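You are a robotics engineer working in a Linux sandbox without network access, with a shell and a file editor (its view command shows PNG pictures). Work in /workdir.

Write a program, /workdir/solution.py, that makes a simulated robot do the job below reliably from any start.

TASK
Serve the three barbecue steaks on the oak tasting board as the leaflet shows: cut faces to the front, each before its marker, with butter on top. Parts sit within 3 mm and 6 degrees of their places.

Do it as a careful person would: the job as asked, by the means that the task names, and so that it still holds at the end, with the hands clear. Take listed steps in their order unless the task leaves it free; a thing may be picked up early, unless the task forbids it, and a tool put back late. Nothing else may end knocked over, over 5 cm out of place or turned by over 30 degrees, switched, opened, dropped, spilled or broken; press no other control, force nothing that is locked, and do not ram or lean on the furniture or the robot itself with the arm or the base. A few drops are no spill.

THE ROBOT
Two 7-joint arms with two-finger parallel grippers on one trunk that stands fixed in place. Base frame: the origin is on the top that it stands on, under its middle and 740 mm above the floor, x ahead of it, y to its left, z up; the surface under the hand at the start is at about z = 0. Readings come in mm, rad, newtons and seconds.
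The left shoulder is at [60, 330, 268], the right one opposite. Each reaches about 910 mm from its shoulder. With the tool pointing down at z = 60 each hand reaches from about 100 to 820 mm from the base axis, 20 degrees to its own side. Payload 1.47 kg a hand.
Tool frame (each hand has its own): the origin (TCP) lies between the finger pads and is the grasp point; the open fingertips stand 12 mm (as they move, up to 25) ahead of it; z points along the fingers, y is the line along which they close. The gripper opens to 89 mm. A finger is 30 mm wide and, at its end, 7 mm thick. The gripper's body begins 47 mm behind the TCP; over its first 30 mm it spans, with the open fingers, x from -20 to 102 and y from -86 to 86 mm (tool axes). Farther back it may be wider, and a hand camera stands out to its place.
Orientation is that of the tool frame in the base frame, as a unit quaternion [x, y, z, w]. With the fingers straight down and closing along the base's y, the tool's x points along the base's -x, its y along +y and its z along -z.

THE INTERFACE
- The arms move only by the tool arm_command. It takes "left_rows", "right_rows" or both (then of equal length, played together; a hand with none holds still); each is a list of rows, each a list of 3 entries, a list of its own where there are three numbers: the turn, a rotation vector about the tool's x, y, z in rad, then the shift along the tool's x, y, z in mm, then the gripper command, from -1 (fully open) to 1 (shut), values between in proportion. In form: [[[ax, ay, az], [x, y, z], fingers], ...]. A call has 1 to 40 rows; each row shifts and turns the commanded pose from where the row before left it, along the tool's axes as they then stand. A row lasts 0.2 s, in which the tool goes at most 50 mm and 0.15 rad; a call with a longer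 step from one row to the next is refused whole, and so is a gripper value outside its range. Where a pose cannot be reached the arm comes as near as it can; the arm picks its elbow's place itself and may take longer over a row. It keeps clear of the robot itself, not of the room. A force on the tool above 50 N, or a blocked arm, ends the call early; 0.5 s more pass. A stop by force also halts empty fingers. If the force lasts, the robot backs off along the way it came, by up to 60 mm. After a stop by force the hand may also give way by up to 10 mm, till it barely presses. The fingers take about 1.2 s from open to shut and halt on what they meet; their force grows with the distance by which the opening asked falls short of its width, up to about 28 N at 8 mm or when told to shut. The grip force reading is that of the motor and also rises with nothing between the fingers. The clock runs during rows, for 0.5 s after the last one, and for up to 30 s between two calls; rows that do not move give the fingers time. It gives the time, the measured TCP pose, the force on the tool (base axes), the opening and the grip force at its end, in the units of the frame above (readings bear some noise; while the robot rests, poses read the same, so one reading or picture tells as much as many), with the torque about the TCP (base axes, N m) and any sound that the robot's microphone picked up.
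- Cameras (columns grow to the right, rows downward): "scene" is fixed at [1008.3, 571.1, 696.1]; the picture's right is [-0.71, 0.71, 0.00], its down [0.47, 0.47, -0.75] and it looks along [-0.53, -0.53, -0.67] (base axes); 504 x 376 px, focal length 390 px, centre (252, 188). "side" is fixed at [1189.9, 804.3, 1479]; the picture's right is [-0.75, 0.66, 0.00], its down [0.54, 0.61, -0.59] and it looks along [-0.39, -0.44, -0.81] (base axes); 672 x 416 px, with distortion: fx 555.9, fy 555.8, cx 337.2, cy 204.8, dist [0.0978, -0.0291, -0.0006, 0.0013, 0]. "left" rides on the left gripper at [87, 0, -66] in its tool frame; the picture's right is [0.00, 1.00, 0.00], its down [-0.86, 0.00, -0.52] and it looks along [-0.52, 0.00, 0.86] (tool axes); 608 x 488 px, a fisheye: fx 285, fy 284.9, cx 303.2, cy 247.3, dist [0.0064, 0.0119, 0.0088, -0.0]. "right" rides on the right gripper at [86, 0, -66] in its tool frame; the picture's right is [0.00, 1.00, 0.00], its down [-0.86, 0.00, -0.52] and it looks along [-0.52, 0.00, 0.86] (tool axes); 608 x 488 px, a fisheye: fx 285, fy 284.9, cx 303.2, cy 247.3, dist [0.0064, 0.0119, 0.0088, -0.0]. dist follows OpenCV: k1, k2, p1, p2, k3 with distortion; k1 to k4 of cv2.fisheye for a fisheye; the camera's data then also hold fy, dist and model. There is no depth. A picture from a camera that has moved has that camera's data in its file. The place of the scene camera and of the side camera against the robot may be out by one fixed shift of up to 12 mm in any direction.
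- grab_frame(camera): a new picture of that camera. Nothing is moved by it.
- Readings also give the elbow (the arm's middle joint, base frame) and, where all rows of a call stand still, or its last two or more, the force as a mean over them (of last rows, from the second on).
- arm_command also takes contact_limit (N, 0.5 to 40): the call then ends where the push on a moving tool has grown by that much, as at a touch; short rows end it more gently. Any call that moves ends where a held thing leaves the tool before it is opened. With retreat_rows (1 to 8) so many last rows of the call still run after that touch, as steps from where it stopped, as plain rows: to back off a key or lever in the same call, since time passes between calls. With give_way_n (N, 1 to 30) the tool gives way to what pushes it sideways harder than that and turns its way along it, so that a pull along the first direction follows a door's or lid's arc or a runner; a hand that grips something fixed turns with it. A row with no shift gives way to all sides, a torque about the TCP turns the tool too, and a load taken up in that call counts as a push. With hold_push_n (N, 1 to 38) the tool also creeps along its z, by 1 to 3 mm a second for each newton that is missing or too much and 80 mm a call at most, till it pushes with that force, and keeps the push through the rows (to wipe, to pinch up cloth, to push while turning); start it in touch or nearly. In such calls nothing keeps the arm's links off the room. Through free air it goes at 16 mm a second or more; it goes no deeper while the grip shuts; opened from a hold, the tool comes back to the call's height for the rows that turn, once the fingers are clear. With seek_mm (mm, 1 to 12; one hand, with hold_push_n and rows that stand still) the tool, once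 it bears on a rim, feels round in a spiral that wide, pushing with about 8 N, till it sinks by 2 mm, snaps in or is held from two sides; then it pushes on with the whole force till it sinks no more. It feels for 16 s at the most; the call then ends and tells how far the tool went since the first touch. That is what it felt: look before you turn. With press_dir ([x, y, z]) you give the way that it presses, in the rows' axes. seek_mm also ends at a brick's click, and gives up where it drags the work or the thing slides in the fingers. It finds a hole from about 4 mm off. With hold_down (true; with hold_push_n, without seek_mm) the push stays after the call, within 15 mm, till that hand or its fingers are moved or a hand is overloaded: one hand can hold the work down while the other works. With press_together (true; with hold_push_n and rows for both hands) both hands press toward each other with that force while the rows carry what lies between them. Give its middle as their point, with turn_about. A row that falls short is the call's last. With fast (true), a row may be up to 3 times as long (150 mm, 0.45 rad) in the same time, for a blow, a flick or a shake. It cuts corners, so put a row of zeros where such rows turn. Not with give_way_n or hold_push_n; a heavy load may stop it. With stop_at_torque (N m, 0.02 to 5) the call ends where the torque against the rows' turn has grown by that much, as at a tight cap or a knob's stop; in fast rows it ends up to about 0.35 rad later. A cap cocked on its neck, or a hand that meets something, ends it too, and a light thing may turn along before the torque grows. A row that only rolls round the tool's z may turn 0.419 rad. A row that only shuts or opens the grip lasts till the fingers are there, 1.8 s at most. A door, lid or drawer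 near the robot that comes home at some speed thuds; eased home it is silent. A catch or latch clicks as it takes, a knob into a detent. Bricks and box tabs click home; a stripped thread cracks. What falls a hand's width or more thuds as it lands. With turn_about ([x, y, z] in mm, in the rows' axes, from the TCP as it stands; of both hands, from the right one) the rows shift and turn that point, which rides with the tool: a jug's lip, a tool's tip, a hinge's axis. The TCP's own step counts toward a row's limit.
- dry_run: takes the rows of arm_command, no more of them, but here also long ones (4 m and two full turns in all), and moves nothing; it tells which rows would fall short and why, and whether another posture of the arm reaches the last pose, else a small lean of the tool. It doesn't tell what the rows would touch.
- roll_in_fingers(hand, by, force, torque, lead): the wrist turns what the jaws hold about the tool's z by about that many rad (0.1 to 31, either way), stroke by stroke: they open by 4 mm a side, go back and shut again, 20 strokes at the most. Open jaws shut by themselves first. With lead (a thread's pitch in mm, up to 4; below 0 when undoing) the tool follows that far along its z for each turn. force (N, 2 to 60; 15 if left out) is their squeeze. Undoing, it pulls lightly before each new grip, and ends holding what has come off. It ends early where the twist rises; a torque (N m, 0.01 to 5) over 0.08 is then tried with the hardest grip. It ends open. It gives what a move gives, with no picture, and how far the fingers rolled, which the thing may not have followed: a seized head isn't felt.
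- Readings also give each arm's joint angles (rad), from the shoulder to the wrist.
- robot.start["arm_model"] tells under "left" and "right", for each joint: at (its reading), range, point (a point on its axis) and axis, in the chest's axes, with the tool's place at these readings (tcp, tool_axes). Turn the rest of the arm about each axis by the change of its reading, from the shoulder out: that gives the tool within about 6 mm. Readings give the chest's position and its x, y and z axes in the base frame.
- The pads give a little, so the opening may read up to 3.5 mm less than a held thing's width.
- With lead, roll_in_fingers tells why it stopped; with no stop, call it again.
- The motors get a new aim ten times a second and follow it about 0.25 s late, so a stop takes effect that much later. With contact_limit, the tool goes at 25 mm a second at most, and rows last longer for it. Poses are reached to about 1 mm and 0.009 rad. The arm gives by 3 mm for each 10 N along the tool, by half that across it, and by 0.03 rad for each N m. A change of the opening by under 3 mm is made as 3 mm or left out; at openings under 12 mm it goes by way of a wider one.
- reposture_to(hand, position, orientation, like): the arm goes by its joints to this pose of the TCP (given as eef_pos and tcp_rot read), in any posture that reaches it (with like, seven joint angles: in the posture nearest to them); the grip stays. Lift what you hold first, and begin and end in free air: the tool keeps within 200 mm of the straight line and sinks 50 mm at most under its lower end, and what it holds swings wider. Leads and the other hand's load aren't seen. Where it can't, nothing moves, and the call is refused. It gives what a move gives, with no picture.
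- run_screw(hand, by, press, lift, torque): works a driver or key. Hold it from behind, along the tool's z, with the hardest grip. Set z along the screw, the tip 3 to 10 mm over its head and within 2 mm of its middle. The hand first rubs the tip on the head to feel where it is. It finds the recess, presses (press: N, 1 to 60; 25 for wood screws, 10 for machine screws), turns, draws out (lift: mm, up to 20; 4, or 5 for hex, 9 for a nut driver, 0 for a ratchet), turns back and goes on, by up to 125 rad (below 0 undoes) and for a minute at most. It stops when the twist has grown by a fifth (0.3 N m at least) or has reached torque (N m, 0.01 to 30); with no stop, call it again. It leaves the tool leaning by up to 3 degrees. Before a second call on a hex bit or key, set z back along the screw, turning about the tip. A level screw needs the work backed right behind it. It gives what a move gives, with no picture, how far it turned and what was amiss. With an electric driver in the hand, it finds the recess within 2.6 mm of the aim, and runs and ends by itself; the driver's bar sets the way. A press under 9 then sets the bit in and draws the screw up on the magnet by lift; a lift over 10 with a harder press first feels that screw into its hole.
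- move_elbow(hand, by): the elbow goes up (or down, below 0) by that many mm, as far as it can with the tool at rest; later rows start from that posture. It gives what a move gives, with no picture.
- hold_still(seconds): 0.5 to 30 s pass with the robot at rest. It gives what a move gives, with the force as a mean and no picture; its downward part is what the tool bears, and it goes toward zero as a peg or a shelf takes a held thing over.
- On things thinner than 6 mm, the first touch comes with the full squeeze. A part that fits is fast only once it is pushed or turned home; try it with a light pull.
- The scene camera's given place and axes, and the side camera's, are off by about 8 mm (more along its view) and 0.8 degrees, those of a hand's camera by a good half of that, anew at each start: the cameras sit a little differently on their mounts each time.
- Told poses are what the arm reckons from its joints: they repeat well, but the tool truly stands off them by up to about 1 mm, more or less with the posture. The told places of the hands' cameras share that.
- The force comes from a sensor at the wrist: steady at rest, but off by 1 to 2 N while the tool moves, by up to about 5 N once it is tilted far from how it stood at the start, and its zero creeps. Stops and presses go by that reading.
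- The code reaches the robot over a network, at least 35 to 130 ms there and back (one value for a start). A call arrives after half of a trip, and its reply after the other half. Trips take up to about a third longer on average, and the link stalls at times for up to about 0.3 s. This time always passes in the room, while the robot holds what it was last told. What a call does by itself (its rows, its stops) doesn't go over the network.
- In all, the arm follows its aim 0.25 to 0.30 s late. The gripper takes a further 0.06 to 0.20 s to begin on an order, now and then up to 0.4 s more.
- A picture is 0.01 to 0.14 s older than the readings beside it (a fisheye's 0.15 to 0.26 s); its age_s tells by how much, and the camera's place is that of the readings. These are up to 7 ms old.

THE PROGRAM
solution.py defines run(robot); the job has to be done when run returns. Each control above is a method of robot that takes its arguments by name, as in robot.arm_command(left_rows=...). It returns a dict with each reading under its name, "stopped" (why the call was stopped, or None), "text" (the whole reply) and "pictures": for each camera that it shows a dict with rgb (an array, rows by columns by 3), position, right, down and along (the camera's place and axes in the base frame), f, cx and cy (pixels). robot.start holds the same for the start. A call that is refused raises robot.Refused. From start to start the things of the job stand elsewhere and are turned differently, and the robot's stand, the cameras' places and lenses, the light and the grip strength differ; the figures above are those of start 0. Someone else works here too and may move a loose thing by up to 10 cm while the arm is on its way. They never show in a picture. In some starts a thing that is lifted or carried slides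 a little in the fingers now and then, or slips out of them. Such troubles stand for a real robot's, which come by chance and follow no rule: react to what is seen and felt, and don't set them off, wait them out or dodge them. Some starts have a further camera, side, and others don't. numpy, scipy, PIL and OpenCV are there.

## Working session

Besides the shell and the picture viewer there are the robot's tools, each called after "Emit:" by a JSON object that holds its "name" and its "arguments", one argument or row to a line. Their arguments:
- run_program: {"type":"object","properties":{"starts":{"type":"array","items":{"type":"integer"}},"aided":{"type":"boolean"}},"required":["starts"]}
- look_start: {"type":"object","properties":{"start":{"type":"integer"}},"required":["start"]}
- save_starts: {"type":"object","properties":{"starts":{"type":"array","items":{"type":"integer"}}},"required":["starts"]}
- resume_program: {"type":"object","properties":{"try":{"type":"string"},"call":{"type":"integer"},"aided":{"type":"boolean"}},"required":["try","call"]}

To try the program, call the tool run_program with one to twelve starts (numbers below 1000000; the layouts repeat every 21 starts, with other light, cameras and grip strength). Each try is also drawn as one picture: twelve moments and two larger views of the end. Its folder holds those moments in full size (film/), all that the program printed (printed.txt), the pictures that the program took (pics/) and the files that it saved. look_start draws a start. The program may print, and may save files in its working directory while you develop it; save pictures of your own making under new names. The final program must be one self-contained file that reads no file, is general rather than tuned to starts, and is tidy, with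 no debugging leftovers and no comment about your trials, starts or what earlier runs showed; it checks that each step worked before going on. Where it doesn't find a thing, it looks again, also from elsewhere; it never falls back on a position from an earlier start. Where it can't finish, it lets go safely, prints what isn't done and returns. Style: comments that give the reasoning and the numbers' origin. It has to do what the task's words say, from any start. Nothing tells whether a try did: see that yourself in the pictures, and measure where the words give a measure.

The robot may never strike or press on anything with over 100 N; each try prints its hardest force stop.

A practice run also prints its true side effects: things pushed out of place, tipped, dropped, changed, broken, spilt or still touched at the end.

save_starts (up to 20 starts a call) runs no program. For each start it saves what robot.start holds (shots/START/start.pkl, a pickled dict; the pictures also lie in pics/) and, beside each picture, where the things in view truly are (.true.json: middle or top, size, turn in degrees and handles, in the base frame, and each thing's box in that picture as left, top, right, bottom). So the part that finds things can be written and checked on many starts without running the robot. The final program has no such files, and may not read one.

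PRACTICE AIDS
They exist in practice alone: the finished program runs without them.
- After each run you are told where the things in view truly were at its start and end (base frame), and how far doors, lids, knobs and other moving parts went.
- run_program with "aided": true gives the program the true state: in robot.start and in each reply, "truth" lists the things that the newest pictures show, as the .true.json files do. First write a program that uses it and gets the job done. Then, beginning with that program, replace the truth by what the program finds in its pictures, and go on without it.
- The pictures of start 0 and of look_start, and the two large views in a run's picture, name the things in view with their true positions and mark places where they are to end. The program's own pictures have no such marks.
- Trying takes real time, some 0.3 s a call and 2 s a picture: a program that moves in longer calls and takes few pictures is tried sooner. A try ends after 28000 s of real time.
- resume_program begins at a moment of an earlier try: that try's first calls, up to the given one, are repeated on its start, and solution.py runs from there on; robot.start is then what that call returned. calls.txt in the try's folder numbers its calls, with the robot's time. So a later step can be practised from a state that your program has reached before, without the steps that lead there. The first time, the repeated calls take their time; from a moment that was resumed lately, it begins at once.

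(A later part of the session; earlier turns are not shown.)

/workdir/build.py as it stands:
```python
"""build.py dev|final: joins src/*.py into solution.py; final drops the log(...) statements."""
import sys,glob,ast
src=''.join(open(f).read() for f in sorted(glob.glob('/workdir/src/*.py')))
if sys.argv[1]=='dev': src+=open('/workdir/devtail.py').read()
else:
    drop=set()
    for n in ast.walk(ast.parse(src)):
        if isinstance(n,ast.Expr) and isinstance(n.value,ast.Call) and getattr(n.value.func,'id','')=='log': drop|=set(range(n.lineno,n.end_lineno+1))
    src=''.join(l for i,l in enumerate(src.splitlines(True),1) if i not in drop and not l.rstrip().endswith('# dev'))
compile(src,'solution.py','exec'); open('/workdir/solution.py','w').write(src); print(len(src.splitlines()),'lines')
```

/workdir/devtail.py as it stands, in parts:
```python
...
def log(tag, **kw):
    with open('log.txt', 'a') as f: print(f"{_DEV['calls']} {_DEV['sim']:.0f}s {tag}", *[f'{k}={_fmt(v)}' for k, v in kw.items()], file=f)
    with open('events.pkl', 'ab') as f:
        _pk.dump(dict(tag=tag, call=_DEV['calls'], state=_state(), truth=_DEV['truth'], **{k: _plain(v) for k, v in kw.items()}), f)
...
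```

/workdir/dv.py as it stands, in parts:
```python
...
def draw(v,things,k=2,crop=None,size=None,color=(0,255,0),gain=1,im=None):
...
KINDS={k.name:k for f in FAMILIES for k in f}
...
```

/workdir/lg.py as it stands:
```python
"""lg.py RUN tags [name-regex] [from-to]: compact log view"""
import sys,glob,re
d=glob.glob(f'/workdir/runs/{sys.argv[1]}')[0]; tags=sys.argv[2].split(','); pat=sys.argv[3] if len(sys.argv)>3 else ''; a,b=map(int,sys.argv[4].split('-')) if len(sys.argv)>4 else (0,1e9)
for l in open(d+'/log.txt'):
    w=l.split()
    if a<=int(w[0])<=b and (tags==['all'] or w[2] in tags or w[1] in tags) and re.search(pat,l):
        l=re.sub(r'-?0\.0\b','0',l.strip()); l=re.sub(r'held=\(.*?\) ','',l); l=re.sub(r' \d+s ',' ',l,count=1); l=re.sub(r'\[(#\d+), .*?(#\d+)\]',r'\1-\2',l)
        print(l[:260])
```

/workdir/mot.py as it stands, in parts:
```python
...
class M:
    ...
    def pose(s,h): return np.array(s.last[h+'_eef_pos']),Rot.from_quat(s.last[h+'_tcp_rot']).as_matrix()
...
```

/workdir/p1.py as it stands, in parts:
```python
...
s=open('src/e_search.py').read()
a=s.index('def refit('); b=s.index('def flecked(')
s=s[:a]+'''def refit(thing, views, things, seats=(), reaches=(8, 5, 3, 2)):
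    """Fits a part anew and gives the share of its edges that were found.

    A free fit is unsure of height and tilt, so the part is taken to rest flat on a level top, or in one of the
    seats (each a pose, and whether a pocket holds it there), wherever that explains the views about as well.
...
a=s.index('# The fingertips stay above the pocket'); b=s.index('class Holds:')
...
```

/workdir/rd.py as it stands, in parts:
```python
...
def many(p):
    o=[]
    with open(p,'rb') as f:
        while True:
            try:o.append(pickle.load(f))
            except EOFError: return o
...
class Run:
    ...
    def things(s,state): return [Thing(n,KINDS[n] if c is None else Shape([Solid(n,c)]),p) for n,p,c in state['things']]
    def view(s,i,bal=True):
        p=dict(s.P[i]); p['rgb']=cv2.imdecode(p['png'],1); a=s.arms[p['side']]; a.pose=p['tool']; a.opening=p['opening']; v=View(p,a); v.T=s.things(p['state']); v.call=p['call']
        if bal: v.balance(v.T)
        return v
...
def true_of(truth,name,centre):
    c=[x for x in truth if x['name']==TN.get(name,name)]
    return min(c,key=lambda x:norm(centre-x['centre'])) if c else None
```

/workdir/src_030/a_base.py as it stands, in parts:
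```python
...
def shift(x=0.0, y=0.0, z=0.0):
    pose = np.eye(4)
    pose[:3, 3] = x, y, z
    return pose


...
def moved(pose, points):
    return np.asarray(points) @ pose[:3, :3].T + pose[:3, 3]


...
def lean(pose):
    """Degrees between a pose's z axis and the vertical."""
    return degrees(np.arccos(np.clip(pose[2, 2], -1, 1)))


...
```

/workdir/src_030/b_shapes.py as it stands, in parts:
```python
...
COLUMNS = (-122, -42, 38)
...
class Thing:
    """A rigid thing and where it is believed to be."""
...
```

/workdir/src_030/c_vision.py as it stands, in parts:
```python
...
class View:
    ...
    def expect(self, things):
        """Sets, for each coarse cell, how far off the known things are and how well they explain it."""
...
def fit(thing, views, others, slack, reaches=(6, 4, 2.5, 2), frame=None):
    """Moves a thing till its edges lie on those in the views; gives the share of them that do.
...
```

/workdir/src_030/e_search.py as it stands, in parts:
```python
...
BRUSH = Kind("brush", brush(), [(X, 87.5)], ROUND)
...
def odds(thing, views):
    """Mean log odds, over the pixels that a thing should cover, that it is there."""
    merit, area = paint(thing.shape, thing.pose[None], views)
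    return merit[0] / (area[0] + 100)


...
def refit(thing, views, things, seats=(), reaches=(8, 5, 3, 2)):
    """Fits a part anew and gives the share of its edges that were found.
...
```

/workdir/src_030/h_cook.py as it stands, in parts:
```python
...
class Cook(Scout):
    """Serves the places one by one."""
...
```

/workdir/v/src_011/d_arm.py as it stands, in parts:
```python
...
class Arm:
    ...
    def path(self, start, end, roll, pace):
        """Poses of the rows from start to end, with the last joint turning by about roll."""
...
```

```bash
cd /workdir && cat >> devtail.py <<'EOF'
    if _J.get('late'):
        def _complete(s, places, _old=Cook.complete):
            if len(places) < 18:
                for k in (5, 8): s.places[k].pose = shift(0, -4, 0) @ s.places[k].pose
            _old(s, places)
            if len(places) == 18:
                for k in (5, 8): s.places[k].pose = shift(0, 4, 0) @ s.places[k].pose
                log('late'); _old(s, places)
        Cook.complete = _complete
EOF
echo '{"drop": [], "only": [], "late": 1}' > drop.json; python build.py dev
```

```text
2169 lines
```

Emit:
{"name": "run_program", "arguments": {
  "starts": [316,312,320,314],
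  "aided": true
}}

```text
start 316: the program ran to its end; ended at 1512 s after 994 calls; force stops 0; side effects: none; picture: runs/031_start316/film.png
truly, at the start (base frame, mm): oak tasting board middle [514.0, 38.0, 11.0], turned -14.0 degrees; cast iron dish middle [517.0, -447.0, 18.0], turned 161.0 degrees; rare steak middle [550.0, 320.0, 24.0], turned 90.0 degrees; herb butter round middle [659.0, 446.0, 12.0], turned 98.0 degrees; rare marker middle [417.0, -248.0, 43.0], turned 90.0 degrees; barbecue sauce dip middle [628.0, -327.0, 25.0], turned 90.0 degrees; cast iron dish middle [515.0, -328.0, 18.0], turned 90.0 degrees; medium steak middle [550.0, 400.0, 24.0], turned 90.0 degrees; herb butter round middle [650.0, 265.0, 16.0], turned 15.0 degrees; medium marker middle [418.0, -408.0, 43.0], turned 90.0 degrees; chili flakes dip middle [627.0, -247.0, 25.0], turned 90.0 degrees; cast iron dish middle [514.0, -248.0, 18.0], turned 90.0 degrees; well done steak middle [550.0, 240.0, 24.0], turned 90.0 degrees; herb butter round middle [354.0, 398.0, 7.0], turned 84.0 degrees; well done marker middle [418.0, -328.0, 43.0], turned 90.0 degrees; horseradish dip middle [682.0, -405.0, 25.0], turned -25.0 degrees
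truly, at the end (base frame, mm): oak tasting board middle [514.0, 38.0, 11.0], turned -14.0 degrees; cast iron dish middle [554.0, 41.0, 24.0], turned 166.0 degrees; rare steak middle [399.0, 81.0, 34.0], turned -15.0 degrees; herb butter round middle [555.0, 44.0, 55.0], turned 18.0 degrees; rare marker middle [418.0, 152.0, 38.0], turned -15.0 degrees; barbecue sauce dip middle [378.0, -3.0, 30.0], turned 150.0 degrees; cast iron dish middle [399.0, 80.0, 24.0], turned 165.0 degrees; medium steak middle [476.0, 60.0, 34.0], turned -15.0 degrees; herb butter round middle [401.0, 84.0, 55.0], turned -24.0 degrees; medium marker middle [494.0, 132.0, 38.0], turned 166.0 degrees; chili flakes dip middle [455.0, -22.0, 30.0], turned 138.0 degrees; cast iron dish middle [477.0, 60.0, 24.0], turned 166.0 degrees; well done steak middle [554.0, 39.0, 34.0], turned -14.0 degrees; herb butter round middle [477.0, 65.0, 55.0], turned 14.0 degrees; well done marker middle [573.0, 112.0, 38.0], turned -14.0 degrees; horseradish dip middle [533.0, -43.0, 30.0], turned 35.0 degrees
All parts are in their places.
real 1051s cpu 176s sim 1512s calls 994 pics 161

start 312: the program ran to its end; ended at 1548 s after 932 calls; force stops 0; side effects: none; picture: runs/031_start312/film.png
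truly, at the start (base frame, mm): oak tasting board middle [476.0, -1.0, 11.0], turned 91.0 degrees; cast iron dish middle [538.0, -457.0, 16.0], turned -10.0 degrees; rare steak middle [550.0, 320.0, 24.0], turned 90.0 degrees; herb butter round middle [656.0, 116.0, 7.0], turned -127.0 degrees; rare marker middle [415.0, -240.0, 43.0], turned 90.0 degrees; barbecue sauce dip middle [632.0, -386.0, 25.0], turned -100.0 degrees; cast iron dish middle [499.0, -336.0, 18.0], turned 3.0 degrees; medium steak middle [550.0, 400.0, 24.0], turned 90.0 degrees; herb butter round middle [687.0, 333.0, 12.0], turned 76.0 degrees; medium marker middle [415.0, -400.0, 43.0], turned 90.0 degrees; chili flakes dip middle [640.0, -228.0, 25.0], turned -142.0 degrees; cast iron dish middle [512.0, -240.0, 18.0], turned 90.0 degrees; well done steak middle [548.0, 231.0, 24.0], turned -161.0 degrees; herb butter round middle [659.0, 383.0, 16.0], turned 173.0 degrees; well done marker middle [415.0, -320.0, 43.0], turned 90.0 degrees; horseradish dip middle [667.0, -482.0, 16.0], turned 23.0 degrees
truly, at the end (base frame, mm): oak tasting board middle [476.0, -1.0, 11.0], turned 91.0 degrees; cast iron dish middle [465.0, -43.0, 24.0], turned 90.0 degrees; rare steak middle [466.0, -123.0, 34.0], turned 91.0 degrees; herb butter round middle [460.0, -43.0, 55.0], turned -159.0 degrees; rare marker middle [393.0, -124.0, 38.0], turned 91.0 degrees; barbecue sauce dip middle [551.0, -121.0, 30.0], turned -69.0 degrees; cast iron dish middle [464.0, 37.0, 24.0], turned 90.0 degrees; medium steak middle [464.0, -43.0, 34.0], turned 91.0 degrees; herb butter round middle [459.0, 37.0, 55.0], turned 80.0 degrees; medium marker middle [391.0, -43.0, 38.0], turned -89.0 degrees; chili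 flakes dip middle [550.0, -42.0, 30.0], turned -128.0 degrees; cast iron dish middle [466.0, -123.0, 24.0], turned 91.0 degrees; well done steak middle [467.0, 37.0, 34.0], turned 91.0 degrees; herb butter round middle [461.0, -123.0, 55.0], turned 106.0 degrees; well done marker middle [391.0, 36.0, 38.0], turned 91.0 degrees; horseradish dip middle [549.0, 39.0, 30.0], turned 55.0 degrees
the medium steak slipped out of the fingers
All parts are in their places.
real 1068s cpu 206s sim 1548s calls 932 pics 165

start 320: the program ran to its end; ended at 3834 s after 2257 calls; force stops 0; side effects: none; picture: runs/031_start320/film.png
truly, at the start (base frame, mm): oak tasting board middle [536.0, -89.0, 11.0], turned 91.0 degrees; cast iron dish middle [559.0, -546.0, 17.0], turned -16.0 degrees; rare steak middle [550.0, 220.0, 24.0], turned 90.0 degrees; herb butter round middle [664.0, 142.0, 16.0], turned 107.0 degrees; rare marker middle [423.0, -341.0, 43.0], turned 91.0 degrees; barbecue sauce dip middle [615.0, -409.0, 25.0], turned 61.0 degrees; cast iron dish middle [521.0, -420.0, 18.0], turned 91.0 degrees; medium steak middle [550.0, 300.0, 24.0], turned 90.0 degrees; herb butter round middle [660.0, 293.0, 16.0], turned 159.0 degrees; medium marker middle [425.0, -501.0, 43.0], turned 91.0 degrees; chili flakes dip middle [633.0, -338.0, 25.0], turned 91.0 degrees; cast iron dish middle [520.0, -340.0, 18.0], turned 91.0 degrees; well done steak middle [550.0, 140.0, 24.0], turned 90.0 degrees; herb butter round middle [686.0, 206.0, 12.0], turned 10.0 degrees; well done marker middle [424.0, -421.0, 43.0], turned 91.0 degrees; horseradish dip middle [673.0, -512.0, 25.0], turned -35.0 degrees
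truly, at the end (base frame, mm): oak tasting board middle [532.0, -96.0, 11.0], turned 92.0 degrees; cast iron dish middle [518.0, -59.0, 24.0], turned 92.0 degrees; rare steak middle [523.0, -219.0, 34.0], turned 92.0 degrees; herb butter round middle [519.0, -220.0, 55.0], turned 74.0 degrees; rare marker middle [450.0, -221.0, 38.0], turned -88.0 degrees; barbecue sauce dip middle [610.0, -215.0, 30.0], turned 86.0 degrees; cast iron dish middle [522.0, -138.0, 24.0], turned 92.0 degrees; medium steak middle [522.0, -139.0, 34.0], turned 92.0 degrees; herb butter round middle [517.0, -140.0, 55.0], turned 126.0 degrees; medium marker middle [448.0, -141.0, 38.0], turned -88.0 degrees; chili flakes dip middle [607.0, -136.0, 30.0], turned 82.0 degrees; cast iron dish middle [524.0, -218.0, 24.0], turned 92.0 degrees; well done steak middle [524.0, -59.0, 34.0], turned 92.0 degrees; herb butter round middle [554.0, -365.0, 16.0], turned -61.0 degrees; well done marker middle [445.0, -61.0, 38.0], turned -88.0 degrees; horseradish dip middle [604.0, -56.0, 30.0], turned 7.0 degrees
the medium steak is not where it was
the chili dip slipped out of the fingers
the brush is not where it was
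the brush is not where it was
the brush is not where it was
the brush is not where it was
the brush is not where it was
there is no way to move the well steak
there is no way to move the well steak
there is no way to move the well steak
the brush is not where it was
there is no way to move the well steak
there is no way to move the well steak
the brush did not go down to its place
the brush is not where it was
there is no way to move the well steak
there is no way to move the well steak
the brush slipped out of the fingers
the brush slipped out of the fingers
Not in place: well steak, butter
real 2535s cpu 592s sim 3834s calls 2257 pics 416

start 314: the program ran to its end; ended at 1564 s after 990 calls; force stops 0; side effects: none; picture: runs/031_start314/film.png
truly, at the start (base frame, mm): oak tasting board middle [512.0, -15.0, 11.0], turned -151.0 degrees; cast iron dish middle [538.0, -477.0, 14.0], turned -23.0 degrees; rare steak middle [550.0, 320.0, 24.0], turned 90.0 degrees; herb butter round middle [624.0, 187.0, 7.0], turned -41.0 degrees; rare marker middle [415.0, -240.0, 43.0], turned 90.0 degrees; barbecue sauce dip middle [625.0, -320.0, 25.0], turned 90.0 degrees; cast iron dish middle [512.0, -320.0, 18.0], turned 90.0 degrees; medium steak middle [537.0, 405.0, 24.0], turned 68.0 degrees; herb butter round middle [489.0, 306.0, 16.0], turned -180.0 degrees; medium marker middle [415.0, -400.0, 43.0], turned 90.0 degrees; chili flakes dip middle [625.0, -240.0, 25.0], turned 90.0 degrees; cast iron dish middle [512.0, -240.0, 18.0], turned 90.0 degrees; well done steak middle [550.0, 240.0, 24.0], turned 90.0 degrees; herb butter round middle [632.0, 337.0, 16.0], turned -134.0 degrees; well done marker middle [415.0, -320.0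, 43.0], turned 90.0 degrees; horseradish dip middle [697.0, -334.0, 20.0], turned -98.0 degrees
truly, at the end (base frame, mm): oak tasting board middle [512.0, -16.0, 11.0], turned -151.0 degrees; cast iron dish middle [484.0, -45.0, 24.0], turned 29.0 degrees; rare steak middle [624.0, 34.0, 34.0], turned -151.0 degrees; herb butter round middle [487.0, -49.0, 55.0], turned 5.0 degrees; rare marker middle [659.0, -31.0, 38.0], turned 29.0 degrees; barbecue sauce dip middle [582.0, 107.0, 30.0], turned 69.0 degrees; cast iron dish middle [624.0, 32.0, 24.0], turned 29.0 degrees; medium steak middle [554.0, -6.0, 34.0], turned -151.0 degrees; herb butter round middle [627.0, 28.0, 55.0], turned 171.0 degrees; medium marker middle [590.0, -71.0, 38.0], turned -151.0 degrees; chili flakes dip middle [512.0, 69.0, 30.0], turned -175.0 degrees; cast iron dish middle [554.0, -6.0, 24.0], turned 29.0 degrees; well done steak middle [484.0, -45.0, 34.0], turned -151.0 degrees; herb butter round middle [556.0, -10.0, 55.0], turned -174.0 degrees; well done marker middle [520.0, -109.0, 38.0], turned 29.0 degrees; horseradish dip middle [442.0, 30.0, 30.0], turned -12.0 degrees
All parts are in their places.
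real 1101s cpu 207s sim 1564s calls 990 pics 162
```

```bash
cd /workdir && export OMP_NUM_THREADS=1 OPENBLAS_NUM_THREADS=1; grep -n " late" runs/031_start320/log.txt; python lg.py 031_start320 route,trouble,find,examine,late "" 820-1330 | sed 's/ names=.*//; s/ odds=/ o=/; s/ change=\[[^]]*\]//; s/ at=(.*) views/ views/; s/thing=//; s/ width=/ w/' | cut -c1-215 | head -60; python ck.py 031
```

```text
300:957 1491s late
831 route bottle@([361.3 70 0][0 0 164.1]) cost=0.56 arm=left tool=([361.3 70 92.6][178.3 -24.8 0]) to=([456.8 26.0 99.6][-129.0 125.4 -0.5]) w32 direct=True
845 examine bottle@([359.6 70.7 0][0 0 164.3]) marks=[0.69, 0.66] o=[1.47, 0.54] views=#149-#150
845 route bottle@([359.6 70.7 0][0 0 164.3]) cost=-0.94 arm=left tool=([359.6 70.7 92.5][178.3 -24.6 0]) to=([456.8 26.0 99.6][-129.0 125.4 -0.5]) w32 direct=True
872 examine bottle@([456.2 25.3 7.5][-0.7 0.2 92.2]) marks=[0.58] o=[-0.21, 1.29] views=#152-#153
872 route mill@([459.2 210.6 8.0][-0.1 2.3 -69.5]) cost=0.55 arm=left tool=([461.9 208.9 94.0][-175.1 38.0 3.1]) to=([528.3 29.0 93.4][174.7 -43.1 0.2]) w38 direct=True
878 examine mill@([461.5 208.8 9.6][0 0 156.3]) marks=[1.06, 1.07] o=[1.48, 1.80] views=#154-#155
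878 route mill@([461.5 208.8 9.6][0 0 156.3]) cost=-1.00 arm=left tool=([461.5 208.8 95.6][-176.2 37.0 0]) to=([528.3 29.0 93.4][174.7 -43.1 0.2]) w38 direct=True
904 examine mill@([528.2 26.6 8.5][-0.8 0.3 92.2]) marks=[0.36] o=[-0.41, -0.15] views=#157-#158
904 route brush@([424.7 298.4 9.4][-0.3 0 -58.6]) cost=0.47 arm=left tool=([425.0 299.0 130.3][179.7 2.2 -0.2]) to=([595.7 30.8 121.6][174.6 -43.2 0.2]) w22 direct=True
910 examine brush@([424.6 299.6 8.3][0 0 -77.0]) marks=[1.07, 1.07] o=[2.33, 2.48] views=#159-#160
910 route brush@([424.6 299.6 8.3][0 0 -77.0]) cost=-1.04 arm=left tool=([424.7 299.5 129.2][-180 3.1 0.1]) to=([595.7 30.8 121.6][174.6 -43.2 0.2]) w22 direct=True
940 examine brush@([595.5 30.3 1.1][0.1 -0.1 92.3]) marks=[0.71] o=[1.09, 0.92] views=#162-#163
957 late
957 route butter@([517.1 -60.1 48.6][0.3 -0.1 -88.6]) cost=0.63 arm=right tool=([517.0 -60.2 76.0][141.4 111.3 0.4]) to=([555.0 -365.0 36.3][180 0 0]) w24 direct=False
963 examine butter@([517.3 -59.6 48.5][0 0 -137.3]) marks=[0.87, 0.89] o=[-0.48, 1.40] views=#168-#169
963 route butter@([517.3 -59.6 48.5][0 0 -137.3]) cost=0.62 arm=right tool=([517.3 -59.6 75.9][145.0 106.7 0]) to=([555.0 -365.0 36.3][180 0 0]) w24 direct=False
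987 examine butter@([554.9 -364.7 8.9][0 0 -165.6]) marks=[1.02, 1.04] o=[1.78, 1.14] views=#171-#172
987 route mill@([529.0 26.7 7.9][-0.8 0.2 91.7]) cost=86.22 arm=left tool=([528.4 27.6 94.0][174.0 -43.9 0.9]) to=([605.0 235.0 95.0][180 0 0]) w38 direct=False
998 examine mill@([528.0 26.5 8.2][-0.6 0.4 92.3]) marks=[0.39] o=[-0.05, -0.42] views=#173-#174
998 route mill@([528.0 26.5 8.2][-0.6 0.4 92.3]) cost=86.28 arm=left tool=([527.8 27.5 94.3][174.2 -42.9 0.5]) to=([605.0 235.0 95.0][180 0 0]) w38 direct=False
1028 examine mill@([605.6 234.9 9.2][0 0 -179.9]) marks=[0.99, 1.06] o=[1.84, 1.60] views=#176-#177
1028 route well steak@([523.4 -58.4 20.3][-0.2 -0.1 93.3]) cost=0.63 arm=right tool=([523.3 -58.3 59.2][179.8 5.2 0.3]) to=([519.1 -58.5 59.2][179.8 3.6 0.3]) w44 direct=True
1035 examine well steak@([525.0 -63.2 23.7][-12.4 15.0 92.2]) marks=[0.59, 0.70] o=[2.04, 0.43] views=#178-#179
1035 route bottle@([456.7 24.9 8.1][-0.7 0.2 91.7]) cost=105.85 arm=left tool=([456.2 25.9 100.6][129.0 -125.3 1.0]) to=([480 185.0 101.6][173.9 -46.6 0]) w32 direct=False
1042 examine bottle@([456.2 25.1 8.1][-0.8 0.2 92.1]) marks=[0.50, 0.52] o=[1.30, -0.35] views=#180-#181
1042 route bottle@([456.2 25.1 8.1][-0.8 0.2 92.1]) cost=105.74 arm=left tool=([455.6 26.1 100.6][129.5 -124.8 1.1]) to=([480 185.0 101.6][173.9 -46.6 0]) w32 direct=False
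1065 examine bottle@([479.5 184.8 9.4][0 0 -30.4]) marks=[0.70, 0.75] o=[1.21, 1.45] views=#183-#184
1065 route brush@([596.1 31.4 0.2][0.4 0.1 92.2]) cost=124.02 arm=left tool=([578.4 35.3 123.5][13.5 119.8 -7.6]) to=([551.1 385.0 30.3][-140.9 -81.4 -34.5]) w22 direct=False
1073 examine brush@([593.0 30.6 2.1][-0.6 0.3 -84.9]) marks=[0.75, 0.83] o=[-1.54, 1.58] views=#185-#186
1073 trouble text=the brush is not where it was
1085 find found=[brush@([596.1 29.9 0.1][-0.1 0.2 92.2])] lost=[] views=#187-#190
1103 route brush@([597.0 28.6 0.3][-0.3 0 91.6]) cost=123.08 arm=left tool=([578.2 33.3 123.4][13.9 119.2 -8.2]) to=([551.1 385.0 30.3][-140.9 -81.4 -34.5]) w22 direct=False
1116 examine brush@([594.7 30.4 2.0][-0.5 0.2 92.0]) marks=[0.80] o=[-1.30, 1.25] views=#195-#196
1116 trouble text=the brush is not where it was
1128 find found=[brush@([596.1 30 0.5][-0.1 0.1 92.1])] lost=[] views=#197-#200
1146 route brush@([596.6 29.3 0.6][-0.3 -0.2 91.7]) cost=123.34 arm=left tool=([577.6 33.7 123.7][13.9 119.1 -8.0]) to=([551.1 385.0 30.3][-140.9 -81.4 -34.5]) w22 direct=False
1153 examine brush@([593.2 30.6 2.2][-0.3 -0.3 -125.5]) marks=[0.78, 0.90] o=[-1.65, 1.77] views=#205-#206
1153 trouble text=the brush is not where it was
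1165 find found=[brush@([596.2 30.1 0.1][0.1 0 92.1])] lost=[] views=#207-#210
1182 route brush@([596.5 29.3 0.5][0.1 -0.3 91.7]) cost=123.20 arm=left tool=([577.8 33.2 123.6][14.0 119.3 -7.8]) to=([551.1 385.0 30.3][-140.9 -81.4 -34.5]) w22 direct=False
1194 examine brush@([592.4 30.7 2.1][-0.6 0.7 -49.7]) marks=[0.81, 0.87] o=[-1.25, 1.58] views=#215-#216
1194 trouble text=the brush is not where it was
1206 find found=[brush@([596.4 29.9 0.1][-0.2 0 92.1])] lost=[] views=#217-#220
1223 route brush@([597.0 29.2 0.6][-0.2 -0.2 91.6]) cost=123.39 arm=left tool=([578.1 33.6 123.6][14.0 119.1 -8.0]) to=([551.1 385.0 30.3][-140.9 -81.4 -34.5]) w22 direct=False
1230 examine brush@([594.4 30.4 2.0][0.1 -0.8 -133.6]) marks=[0.82, 0.89] o=[-1.49, 1.77] views=#225-#226
1230 trouble text=the brush is not where it was
1230 trouble text=there is no way to move the well steak
1230 route bottle@([479.5 184.8 9.4][0 0 -30.4]) cost=0.58 arm=left tool=([479.5 184.8 102.0][173.7 -47.2 0]) to=([456.3 25.6 100][129.5 -124.7 0.2]) w32 direct=True
1236 examine bottle@([479.7 184.9 9.4][0 0 -30.8]) marks=[0.80, 0.81] o=[1.59, 1.36] views=#227-#228
1236 route bottle@([479.7 184.9 9.4][0 0 -30.8]) cost=-0.92 arm=left tool=([479.7 184.9 102.0][173.5 -47.8 0]) to=([456.3 25.6 100][129.5 -124.7 0.2]) w32 direct=True
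1264 examine bottle@([455.9 24.6 7.6][-0.5 0.7 91.9]) marks=[0.59] o=[-0.07, 1.31] views=#231-#232
1264 route mill@([605.6 234.9 9.2][0 0 -179.9]) cost=0.61 arm=left tool=([605.6 234.9 95.3][-180 -0.1 0]) to=([528.2 28.8 93.7][174.7 -43.1 0.1]) w38 direct=True
1270 examine mill@([605.5 235.2 9.2][0 0 166.5]) marks=[1.13, 1.15] o=[1.68, 2.04] views=#233-#234
1270 route mill@([605.5 235.2 9.2][0 0 166.5]) cost=-0.89 arm=left tool=([605.5 235.2 95.3][-180 -2.4 0]) to=([528.2 28.8 93.7][174.7 -43.1 0.1]) w38 direct=True
1299 examine mill@([527.9 26.8 8.4][-0.6 0 92.2]) marks=[0.36] o=[-0.47, -0.12] views=#236-#237
1318 find found=[brush@([595.0 29.5 0.4][0.2 0.6 92.2])] lost=[] views=#238-#241
031_start312 dish 0.6/1 steak 3.5/0 butter 0.6/0 marker 1.5/2 dip 1.2/0 board []
031_start314 dish 0.7/0 steak 1.7/0 butter 1.2/0 marker 1.9/2 dip 1.3/0 board []
031_start316 dish 1.0/1 steak 1.0/1 butter 1.6/0 marker 1.2/1 dip 1.0/0 board []
031_start320 dish 1.1/0 steak 5.2/0 butter 81.5/0 marker 0.8/0 dip 0.8/0 board ['225:sought:8']
```

```bash
cd /workdir && export OMP_NUM_THREADS=1 OPENBLAS_NUM_THREADS=1; for s in 312 320; do grep " late" runs/031_start$s/log.txt; python lg.py 031_start$s examine,review,sight "well steak" | sed 's/ names=.*//; s/ odds=/ o=/; s/thing=well steak\(@([^)]*)\)\?//' | cut -c1-170; done; cat > t66.py <<'EOF'
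from rd import *
for d in ('031_start312',):
    E=many(f'runs/{d}/events.pkl'); last=None
    for e in E:
        t=[x for x in e['truth'] if x['name']=='well done steak']
        if t and (last is None or norm(np.array(t[0]['centre'])-last)>.25): last=np.array(t[0]['centre']); print(e['call'],e['tag'],last,end=' | ')
EOF
python t66.py
```

```text
769 1258s late
308 examine  marks=[0.97, 0.97] o=[1.76, 1.84] change=[0.40, 0.53] at=([230.7 -74.3 9.2][-0.2 0 107.8]) views=#53-#54
319 sight  marks=[0.39, 0.39] slid=[0 0 -0.9] sideways=False views=[#55]
330 examine  marks=[0.84] o=[1.54, 1.96] change=[1.64, 1.84] at=([37.8 9.6 20][0 -0.1 -1.8]) views=#56-#57
430 review  share=0.45 distance=0.69 angle=3.12 views=#71-#72
627 review  share=0.47 distance=0.74 angle=1.71 views=#103-#106
769 review  share=0.49 distance=1.10 angle=1.81 views=#127-#130
841 examine  marks=[0.72] o=[1.83, 0.80] change=[0.27, 1.03] at=([37.8 9.9 20][0 0 -0.8]) views=#141-#142
866 review  share=0.34 distance=0.36 angle=2.46 views=#146-#147
909 review  share=0.45 distance=0.64 angle=0.62 views=#154-#157
930 review  share=0.44 distance=0.82 angle=0.07 views=#161-#164
957 1491s late
408 examine  marks=[1.06, 1.08] o=[2.24, 1.11] change=[1.46, 5.74] at=([235.6 -26.6 8.2][0 0 -2.3]) views=#77-#78
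423 sight  marks=[0.36, 0.36] slid=[0 0 -0.3] sideways=False views=[#79]
438 examine  marks=[0.65] o=[0.15, 2.01] change=[0.25, 1.00] at=([38.1 7.8 20][0 0 1.0]) views=#80-#81
536 review  share=0.43 distance=0.15 angle=0.34 views=#97-#98
760 review  share=0.40 distance=1.02 angle=0.08 views=#131-#134
831 review  share=0.37 distance=0.70 angle=0.57 views=#145-#148
957 review  share=0.34 distance=0.71 angle=0.38 views=#164-#167
1035 examine  marks=[0.59, 0.70] o=[2.04, 0.43] change=[3.37, 17.37] at=([33.2 6.7 23.6][2.1 17.2 1.3]) views=#178-#179
1103 review  share=0.46 distance=0.56 angle=1.54 views=#191-#194
1146 review  share=0.46 distance=0.47 angle=1.25 views=#201-#204
1182 review  share=0.47 distance=0.69 angle=1.42 views=#211-#214
1223 review  share=0.46 distance=0.71 angle=1.73 views=#221-#224
1335 review  share=0.48 distance=0.38 angle=1.19 views=#242-#245
1377 review  share=0.48 distance=0.44 angle=1.66 views=#252-#255
1599 review  share=0.46 distance=0.40 angle=1.01 views=#289-#292
1713 review  share=0.44 distance=0.72 angle=1.74 views=#311-#314
1905 review  share=0.44 distance=0.47 angle=1.81 views=#343-#346
2008 review  share=0.46 distance=0.62 angle=2.04 views=#363-#366
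2148 review  share=0.49 distance=0.47 angle=1.36 views=#390-#393
2195 review  share=0.47 distance=0.34 angle=1.60 views=#400-#403
2255 review  share=0.48 distance=0.57 angle=1.68 views=#412-#415
61 find [548. 231.  24.] | 315 grip [547. 231.  24.] | 319 sight [482.  37.  62.] | 321 lower [467.  37.  52.] | 322 felt [467.  38.  35.] | 330 board [467.  37.  34.] | 
```

```bash
cd /workdir && export OMP_NUM_THREADS=1 OPENBLAS_NUM_THREADS=1; sed -n 62,210p src/e_search.py; cat > t67.py <<'EOF'
from rd import *
R=Run('031_start320'); e=[x for x in R.E if x['tag']=='examine' and x['call']==1035][0]; T=R.things(e['state']); V=[R.view(k) for k in e['views']]
s=[t for t in T if t.name=='well steak'][0]; B=[t for t in T if t.name=='board'][0]; O=[t for t in T if t is not s]; seats=[(B.pose@shift(38,12,20),False)]
for v in V: v.expect(O)
g0=Thing(s.name,s.shape,s.pose); a=refit(g0,V,O,seats); g1=Thing(s.name,s.shape,e['thing'][1]); b=fit(g1,V,O,(.1,.1,.1,.1,.1,.1),(2,))
print(a,odds(g0,V),(inv(B.pose)@g0.pose)[:3,3],lean(g0.pose),'|',b,odds(g1,V))
ims=[draw(v,[g],k=4,crop=g0,size=330,gain=1.5) for g in (g0,g1) for v in V]
e=[x for x in R.E if x['tag']=='examine' and x['call']==1073][0]; g=Thing('brush',BRUSH,e['thing'][1]); ims2=[]
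for k in e['views']: v=R.view(k); ims2+=[draw(v,[g],k=2,crop=g,size=330),cv2.resize(v.rgb,(330,330))]
cv2.imwrite('v/a320.png',np.vstack([np.hstack(ims),np.hstack(ims2)])[...,::-1])
EOF
python t67.py
```

```text
def best_views(views, place, count):
    """The nearest views that show a place clear of the fingers."""
    def shows(view):
        return view.inside(view.project(place)) and first_hits(view.eye[:3, 3], place[None], [view.hand])[1][0] < 0

    return sorted(filter(shows, views), key=lambda view: norm(view.eye[:3, 3] - place))[:count]


def plan(views, points, colours):
    """How far the views agree that each point shows one of these colours, as log odds against the background."""
    total, count = np.zeros((2, len(points)))
    for view in views:
        cells = view.cell(view.project(points))
        seen = norm(points - view.eye[:3, 3], axis=1) < np.minimum(view.depth[cells] + 8, 650)
        total += seen * np.clip(LIKELY[np.c_[colours], view.codes[cells]].max(0) - view.background[cells], -3, 3)
        count += seen
    return (total - 2) / (count + 1)


def wide_area(views, colour, low, high, border):
    """The largest area of a colour, as a list with one slab; empty if it is no larger than a part."""
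    grid = np.mgrid[0:900:6, -900:900:6, 0:1][..., 0].transpose(1, 2, 0) + max(high / 2, 0) * Z
    odds = plan(views, grid.reshape(-1, 3), [COLOUR[colour]]).reshape(grid.shape[:2])
    areas, _ = label(binary_opening(odds > 0.5, np.ones((3, 3))))
    sizes = np.bincount(areas[areas > 0], minlength=1)
    if sizes.max() * 6 ** 2 < 90 ** 2:
        return []
    outline = cv2.convexHull(np.float32(grid[maximum_filter(areas == sizes.argmax(), 1 + border // 3), :2]))
    return [slab(colour, cv2.approxPolyDP(outline, 5, True)[:, 0], low, high)]


def seeds(kind, views, known, region):
    """Places at which the views agree on a patch of the kind's colours, the clearest first."""
    (low, high), step = region, 12 if kind in LARGE else 4
    grid = np.mgrid[low[0]:high[0]:step, low[1]:high[1]:step].transpose(1, 2, 0)
    places = grid.reshape(-1, 2)
    floor, found = ground(places, known), []
    size = np.sort(kind.high - kind.low)[1] / step
    # One level is just over what lies there, the other near the top of a thing that stands in a holder.
    for level in (np.maximum(floor, 0) + 6, np.clip(floor, 0, 12) + 0.8 * kind.high[2]):
        points = np.c_[places, level]
        odds = np.where(floor > -1, plan(views, points, np.unique(kind.colours)), -1).reshape(grid.shape[:2])
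        patch = gaussian_filter(np.maximum(odds, -0.5), size / 6)
        patch -= 0.5 * np.maximum(gaussian_filter(odds, size), 0)  # wide areas of the colour are something else
        peaks = np.flatnonzero((patch == maximum_filter(patch, ceil(size))) & (patch > -0.3))
        found += [(patch.flat[i], points[i]) for i in peaks]
    chosen = []
    for _, place in sorted(found, key=lambda item: -item[0]):
        if all(norm(place[:2] - other[:2]) > size * step / 2 for other in chosen):
            chosen.append(place)
    return chosen


def turns(vectors):
    poses = np.tile(np.eye(4), (len(vectors), 1, 1))
    poses[:, :3, :3] = Rotation.from_rotvec(vectors).as_matrix()
    return poses


def settle(kind, attitude, wobble, seed, views, known):
    """The pose near a seed that best explains the colours: random tries, drawn ever closer round the best."""
    corners, count = moved(attitude, kind.corners - kind.middle), 200
    spread = np.ptp(corners[:, :2], axis=0).max() / 4
    # The leaflet stands at the back, to be read from the front.
    yaws = RANDOM.normal(pi / 2, 0.2, (count, 1)) if kind is LEAFLET else RANDOM.uniform(-pi, pi, (count, 1))
    poses = turns(yaws * Z) @ attitude
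    poses[:, :2, 3] = seed[:2] + RANDOM.normal(0, spread * 0.7, (count, 2))
    loose = kind not in LARGE
    floor = np.maximum(ground(poses[:, :3, 3], known), 0) * loose
    floor[::2] = np.minimum(floor[::2], 10)  # it may stand in a holder or pocket, not on it
    poses[:, 2, 3] = floor - corners[:, 2].min()
    for scale in (1, 0.6, 0.35, 0.2, 0):
        merit = paint(kind, poses @ shift(*-kind.middle), views)[0]
        best = np.argsort(-merit)[:8]
        if not scale:
            return poses[best[0]] @ shift(*-kind.middle), merit[best[0]]
        poses = np.tile(poses[best], (12, 1, 1))
        jitter = RANDOM.normal(0, scale, (len(poses), 6)) * (np.arange(len(poses)) >= 8)[:, None]
        poses[:, :3, :3] = turns(jitter[:, 3:] * [wobble * loose, wobble * loose, 0.3])[:, :3, :3] @ poses[:, :3, :3]
        poses[:, :3, 3] += jitter[:, :3] * [spread / 2, spread / 2, 3 * loose]


def spun(kind, pose, angle):
    """A pose turned about the thing's own axis."""
    return pose @ shift(*kind.middle) @ about(Z, angle) @ shift(*-kind.middle)


def odds(thing, views):
    """Mean log odds, over the pixels that a thing should cover, that it is there."""
    merit, area = paint(thing.shape, thing.pose[None], views)
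    return merit[0] / (area[0] + 100)


def candidates(kind, count, views, known, region, fallen):
    """Fitted guesses for a kind, each with a mark for how well edges and colours agree, and its views."""
    large = kind in LARGE
    slack = (30, 30, 0.3, 0.1, 0.1, 8) if large else (5, 5, 4, 15, 15, 10)
    for seed in seeds(kind, views, known, region)[:count + 3]:
        near = best_views(views, seed, 5)
        starts = [(attitude, 0.04) for attitude in kind.attitudes[:1] + kind.attitudes]
        starts += [(attitude, 0.25) for attitude in kind.tumbles() if fallen and not large]
        tries = sorted((settle(kind, *start, seed, near, known) for start in starts), key=lambda item: -item[1])
        poses = [pose for pose, merit in tries[:7 if fallen else 3] if merit > 0.6 * tries[0][1] or large]
        if fallen and not large:  # a shadow or a dark pocket beside it may have drawn the colours' guess aside
            poses += [shift(*step) @ pose for pose in poses[:1] for step in circle(24, 0)[::4]]
        if kind is LEAFLET:  # the white arms beside it make its colour a poor guide along its width
            poses = [pose @ shift(x) for pose in poses for x in (-80, 0, 80)]
        for pose in poses:
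            rough = Thing(kind.name, kind, pose)
            fit(rough, near, known, slack, (32, 22, 14, 9, 6) if large else (7,))
            for angle in (0, 180) if kind.fold == 1 else (0,):
                thing = Thing(kind.name, kind, spun(kind, rough.pose, angle))
                share = fit(thing, near, known, slack, (5, 3, 2))
                # A tray's holder is small, so a tie goes to the usual way round, with the holder at the back.
                mark = share + 0.2 * odds(thing, near) + 0.03 * thing.pose[1, 0] * (kind in TRAYS)
                foot = moved(thing.pose, kind.corners)[:, 2].min()
                rests = ground(thing.centre[None], known) > -1 and (large or foot > -6)
                # A right guess has about half of its edges or more, a wrong one only some by chance. The board is
                # first looked for with cameras whose errors are not yet known, so its edges fit badly.
                if rests and mark > 0.55 and share > (0.1 if kind is BOARD else 0.35 if large else 0.25):
                    yield mark, thing, near


def overlap(a, b):
    """Whether two guesses claim the same room."""
    return any(np.mean(q.outside(moved(p.pose, p.shape.skin)) < 1) > 0.25 for p, q in ((a, b), (b, a)))


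def search(kinds, views, known, region=EVERYWHERE, fallen=False):
    """Looks for one thing of each kind in the list; gives those that it finds."""
    found = []
    for family in FAMILIES:
        wanted = [kind for kind in kinds if kind in family]
        if not wanted:
            continue
        for view in views:
            view.expect(known + found)
        guesses = [guess for kind in dict.fromkeys(wanted)
                   for guess in candidates(kind, len(wanted), views, known + found, region, fallen)]
        best = []
        for _, thing, near in sorted(guesses, key=lambda guess: -guess[0]):
            if len(best) < len(wanted) and not any(overlap(thing, other) for other, _ in best):
                best.append((thing, near))
        namings = [[Thing(kind.name, kind, thing.pose) for kind, (thing, _) in zip(order, best)]
                   for order in itertools.permutations(wanted, len(best))]
        found += max(namings, key=lambda things: sum(odds(thing, near) for thing, (_, near) in zip(things, best)))
    return found


0.40566128652762307 0.9419177066044768 [37.98  7.47 20.  ] 8.130148924318102e-05 | 0.4847644015648352 1.0287895535616214
```

View /workdir/v/a320.png

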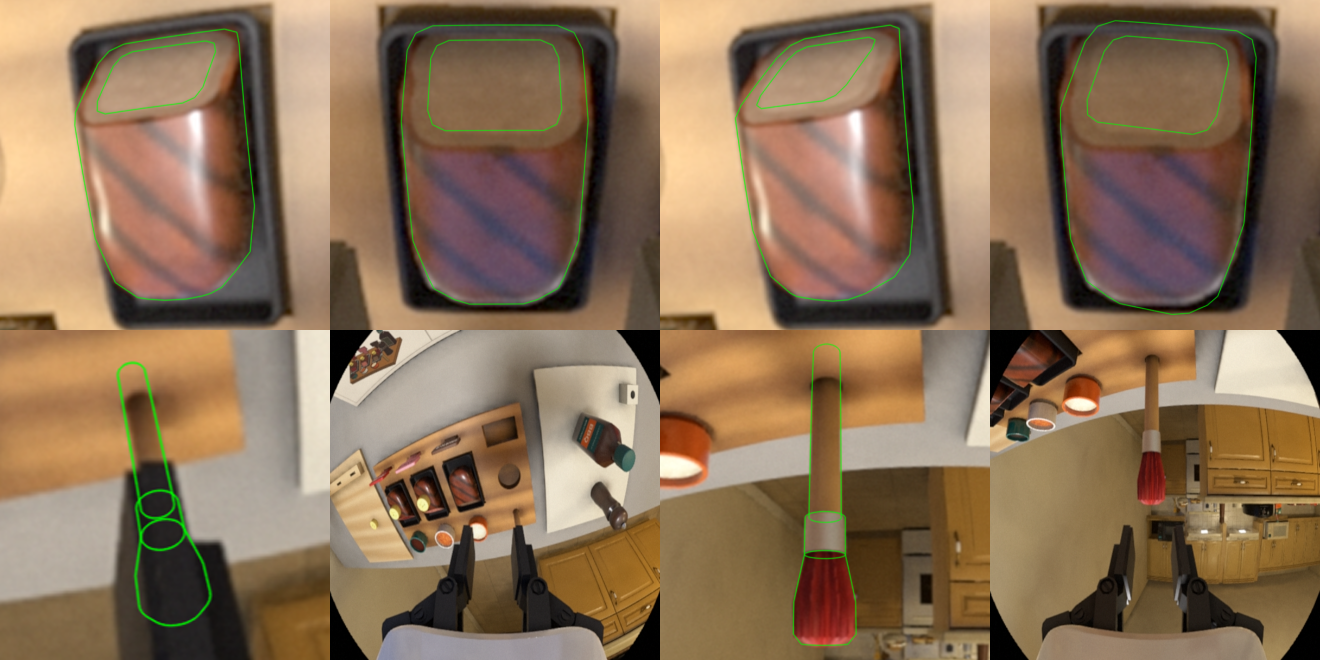

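```bash
cd /workdir && export OMP_NUM_THREADS=1 OPENBLAS_NUM_THREADS=1; grep -n "^def fingertip" -A48 src/b_shapes.py; grep -n "^class Thing" -A14 src/*.py | cut -d- -f3- ; cat > t68.py <<'EOF'
from rd import *
R=Run('031_start320'); e=[x for x in R.E if x['tag']=='examine' and x['call']==1073][0]; g=Thing('brush',BRUSH,e['thing'][1]); v=R.view(e['views'][0])
im=draw(v,[v.hand],k=2,color=(255,255,0),gain=1.6); im=draw(v,[g],k=2,im=im); cv2.imwrite('v/a320b.png',im[500:960,350:900,::-1]); print(moved(inv(v.tool),moved(g.pose,np.array([[0,0,60.],[0,0,100],[0,0,129]]))))
EOF
python t68.py
```

```text
158:def fingertip(opening):
159-    """How far the fingertips stand ahead of the tool's origin. They swing on links, from 12 mm when open to 25."""
160-    return np.sqrt(55 ** 2 - (opening / 2 - 9) ** 2) - 30
161-
162-
163-BOARD_TOP = 22
164-COLUMNS = (-122, -42, 38)
165-# Rims of the board's pockets, as they lie in its top; the front of the board is toward -y.
166-RIMS = [rim for x in COLUMNS for rim in (oblong(59.6, 93.6, BOARD_TOP, 0, x, 12),
167-                                         oblong(25.3, 5.3, BOARD_TOP, 0, x, 86), circle(37.7, BOARD_TOP, x, -74))]
168-RIMS += [oblong(57.7, 33.6, BOARD_TOP, 0, 124, 72), circle(43.6, BOARD_TOP, 124, 0), circle(13.6, BOARD_TOP, 124, -68)]
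169-
170-
171-class Shape:
172-    """Convex pieces in one frame, with points on their common surface."""
173-
174-    def __init__(self, solids, rims=()):
175-        self.solids, self.rims = solids, rims
176-        self.bulk = [solid for solid in solids if not solid.patch]
177-        self.corners = np.vstack([solid.corners for solid in self.bulk])
178-        self.low, self.high = self.corners.min(0), self.corners.max(0)
179-        self.middle = (self.low + self.high) / 2
180-        self.radius = norm(self.corners - self.middle, axis=1).max()
181-        self.spacing = max(2.5, self.radius / 7)
182-        self.skin, self.normals, self.colours = self.sample(self.spacing)
183-
184-    def sample(self, spacing):
185-        """Points on the surface with their normals and colours."""
186-        points = [solid.skin(spacing) for solid in self.bulk]
187-        normals = np.vstack([solid.planes[(p @ solid.planes[:, :3].T + solid.planes[:, 3]).argmax(1), :3]
188-                             for solid, p in zip(self.bulk, points)])
189-        colours = np.repeat([solid.colour for solid in self.bulk], [len(p) for p in points])
190-        points = np.vstack(points)
191-        for solid in self.solids:
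192-            if solid.patch:
193-                colours[solid.outside(points) < 0.3] = solid.colour
194-        bare = self.outside(points + 0.2 * normals) > 0
195-        return points[bare], normals[bare], colours[bare]
196-
197-    def outside(self, points):
198-        return np.min([solid.outside(points) for solid in self.bulk], axis=0)
199-
200-
201-class Thing:
202-    """A rigid thing and where it is believed to be."""
203-
204-    def __init__(self, name, shape, pose=None):
205-        self.name, self.shape, self.pose = name, shape, pose
206-        self.checked = False  # seen from close by since it was last touched
src/b_shapes.py:201:class Thing:
    """A rigid thing and where it is believed to be."""

    def __init__(self, name, shape, pose=None):
        self.name, self.shape, self.pose = name, shape, pose
        self.checked = False  # seen from close by since it was last touched
        self.fallen = False  # it was missed since it was last put down, so it may lie in any way
        self.fumbles = 0  # tries to take it since it was last moved

    @property
    def centre(self):
        return moved(self.pose, self.shape.middle)

    def outside(self, points):
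        return self.shape.outside(moved(inv(self.pose), points))
[[-97.65  46.73 156.84]
 [-98.13  47.17 116.84]
 [-98.47  47.49  87.85]]
```

View /workdir/v/a320b.png

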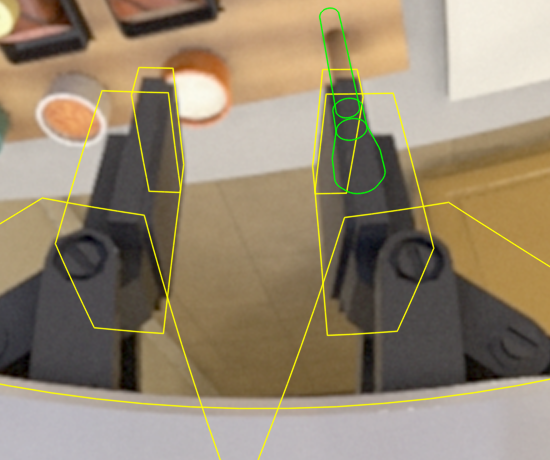

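```bash
cd /workdir && export OMP_NUM_THREADS=1 OPENBLAS_NUM_THREADS=1; cat > t69.py <<'EOF'
from rd import *
off={'steak':[], 'butter':[]}
for d in sorted(glob.glob('runs/0[123]*')):
    if not os.path.exists(d+'/events.pkl') or int(d[5:8])<16: continue
    E=many(d+'/events.pkl')
    for i,e in enumerate(E):
        if e['tag']!='examine' or 'odds' not in e or 'marks' not in e: continue
        n,p=e['thing']; c=moved(p,KINDS[n].middle); t=true_of(e['truth'],n,c); err=norm(c-t['centre']) if t else -1
        if np.ndim(e['odds']) and min(e['odds'])<-.9 or err>4: print(d[5:],e['call'],n,f"best {max(e['marks']):.2f} odds",np.round(e['odds'],1),f'err {err:.1f}')
        f=n.split()[-1]; a=e['at'][:3,3]
        if f in off and d[5:8]!='031' and abs(a[2]-{'steak':20,'butter':48.5}[f])<1 and abs(a[1]-12)<12 and any(x['tag']=='felt' for x in E[i-3:i]): off[f].append(min(np.hypot(a[0]-x,a[1]-{'steak':12,'butter':17}[f]) for x in COLUMNS))
for f in off: print(f,len(off[f]),np.percentile(off[f],[50,75,90,95,99]),[int((np.array(off[f])>x).sum()) for x in (1.6,1.8,2,2.2)])
EOF
python t69.py | tail -50
```

```text
016_start4 125 dish best 0.16 odds [ 2.3 -3. ] err 67.1
017_start12 150 dish best -0.45 odds [-3.  -2.9] err 71.7
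017_start2 288 well steak best 0.23 odds [ 2.  -2.3] err 62.6
017_start6 252 rare steak best 0.59 odds [-2.7  2.2] err 0.9
018_start0 130 rare marker best 0.72 odds [0.7 2.6] err 9.5
018_start0 159 rare marker best 0.33 odds [ 1.8 -0.8] err 20.7
018_start0 198 rare marker best 0.47 odds [0.6 1.2 0.6] err 17.8
018_start0 354 well marker best 0.30 odds [-0.6  0.4  0.1] err 5.9
018_start0 454 well marker best 0.26 odds [-0.8 -0.1  0.4] err 5.2
018_start3 168 rare marker best 0.59 odds [1.  1.4] err 7.4
018_start3 174 rare marker best 0.48 odds [0.4 1.1] err 8.1
018_start3 185 rare marker best 0.68 odds [1.2 1.1] err 14.0
018_start3 209 rare marker best 0.37 odds [ 0.3 -0.1] err 21.9
018_start3 215 rare marker best 0.70 odds [1.  2.1] err 12.0
018_start3 221 rare marker best 0.61 odds [0.5 1.7] err 8.6
018_start3 227 rare marker best 0.37 odds [ 1.1 -0.1] err 12.6
018_start3 233 rare marker best 0.62 odds [0.7 1.6] err 15.5
018_start3 244 rare marker best 0.70 odds [1.2 1.6] err 18.4
018_start3 255 rare marker best 0.72 odds [0.2 2.2] err 12.8
018_start3 276 rare marker best 0.67 odds [1.3 1. ] err 14.3
018_start3 428 barbecue dip best 0.06 odds [ 1.2 -2.2] err 30.6
018_start3 1457 rare marker best 0.62 odds [0.5 0.9 1.9] err 11.4
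018_start3 1566 rare marker best 0.57 odds [0.6 0.6 1.3] err 11.7
018_start3 1673 rare marker best 0.58 odds [0.6 0.6 2. ] err 11.3
020_start9 451 well marker best 0.62 odds [-0.3 -0.9] err 1.7
023_start226 770 butter best -0.54 odds [-2.7 -2.8] err 81.1
023_start229 188 rare steak best 0.22 odds [ 2.3 -2.6] err 77.3
024_start31 413 well marker best -0.56 odds [-2.9 -2.8] err 63.0
024_start38 347 well marker best -0.18 odds [ 0.1 -2.9] err 53.3
024_start38 499 well marker best 0.66 odds [ 0.4 -1.1] err 0.7
025_start55 715 mill best 0.31 odds [-0.  -1.5] err -1.0
025_start60 338 butter best 0.00 odds [ 2.4 -2.8] err 31.8
026_start49 181 barbecue dip best 0.08 odds [ 1.2 -2.5] err 54.7
027_start35 774 mill best 0.29 odds [-0.2 -0.9] err -1.0
031_start316 933 mill best 0.41 odds [-0.5 -0.9] err -1.0
031_start320 305 medium steak best 0.22 odds [ 2.4 -2.4] err 65.5
031_start320 1073 brush best 0.83 odds [-1.5  1.6] err -1.0
031_start320 1116 brush best 0.80 odds [-1.3  1.3] err -1.0
031_start320 1153 brush best 0.90 odds [-1.7  1.8] err -1.0
031_start320 1194 brush best 0.87 odds [-1.3  1.6] err -1.0
031_start320 1230 brush best 0.89 odds [-1.5  1.8] err -1.0
031_start320 1458 brush best 0.83 odds [-1.2  1.5] err -1.0
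031_start320 1683 brush best 0.85 odds [-1.4  1.6] err -1.0
031_start320 1733 brush best 0.88 odds [-1.2  1.7] err -1.0
031_start320 1978 brush best 0.83 odds [-1.6  1.4] err -1.0
steak 83 [0.61 0.78 1.18 1.46 2.37] [3, 2, 1, 1]
butter 90 [0.78 1.05 1.5  1.69 2.48] [7, 2, 2, 2]
```

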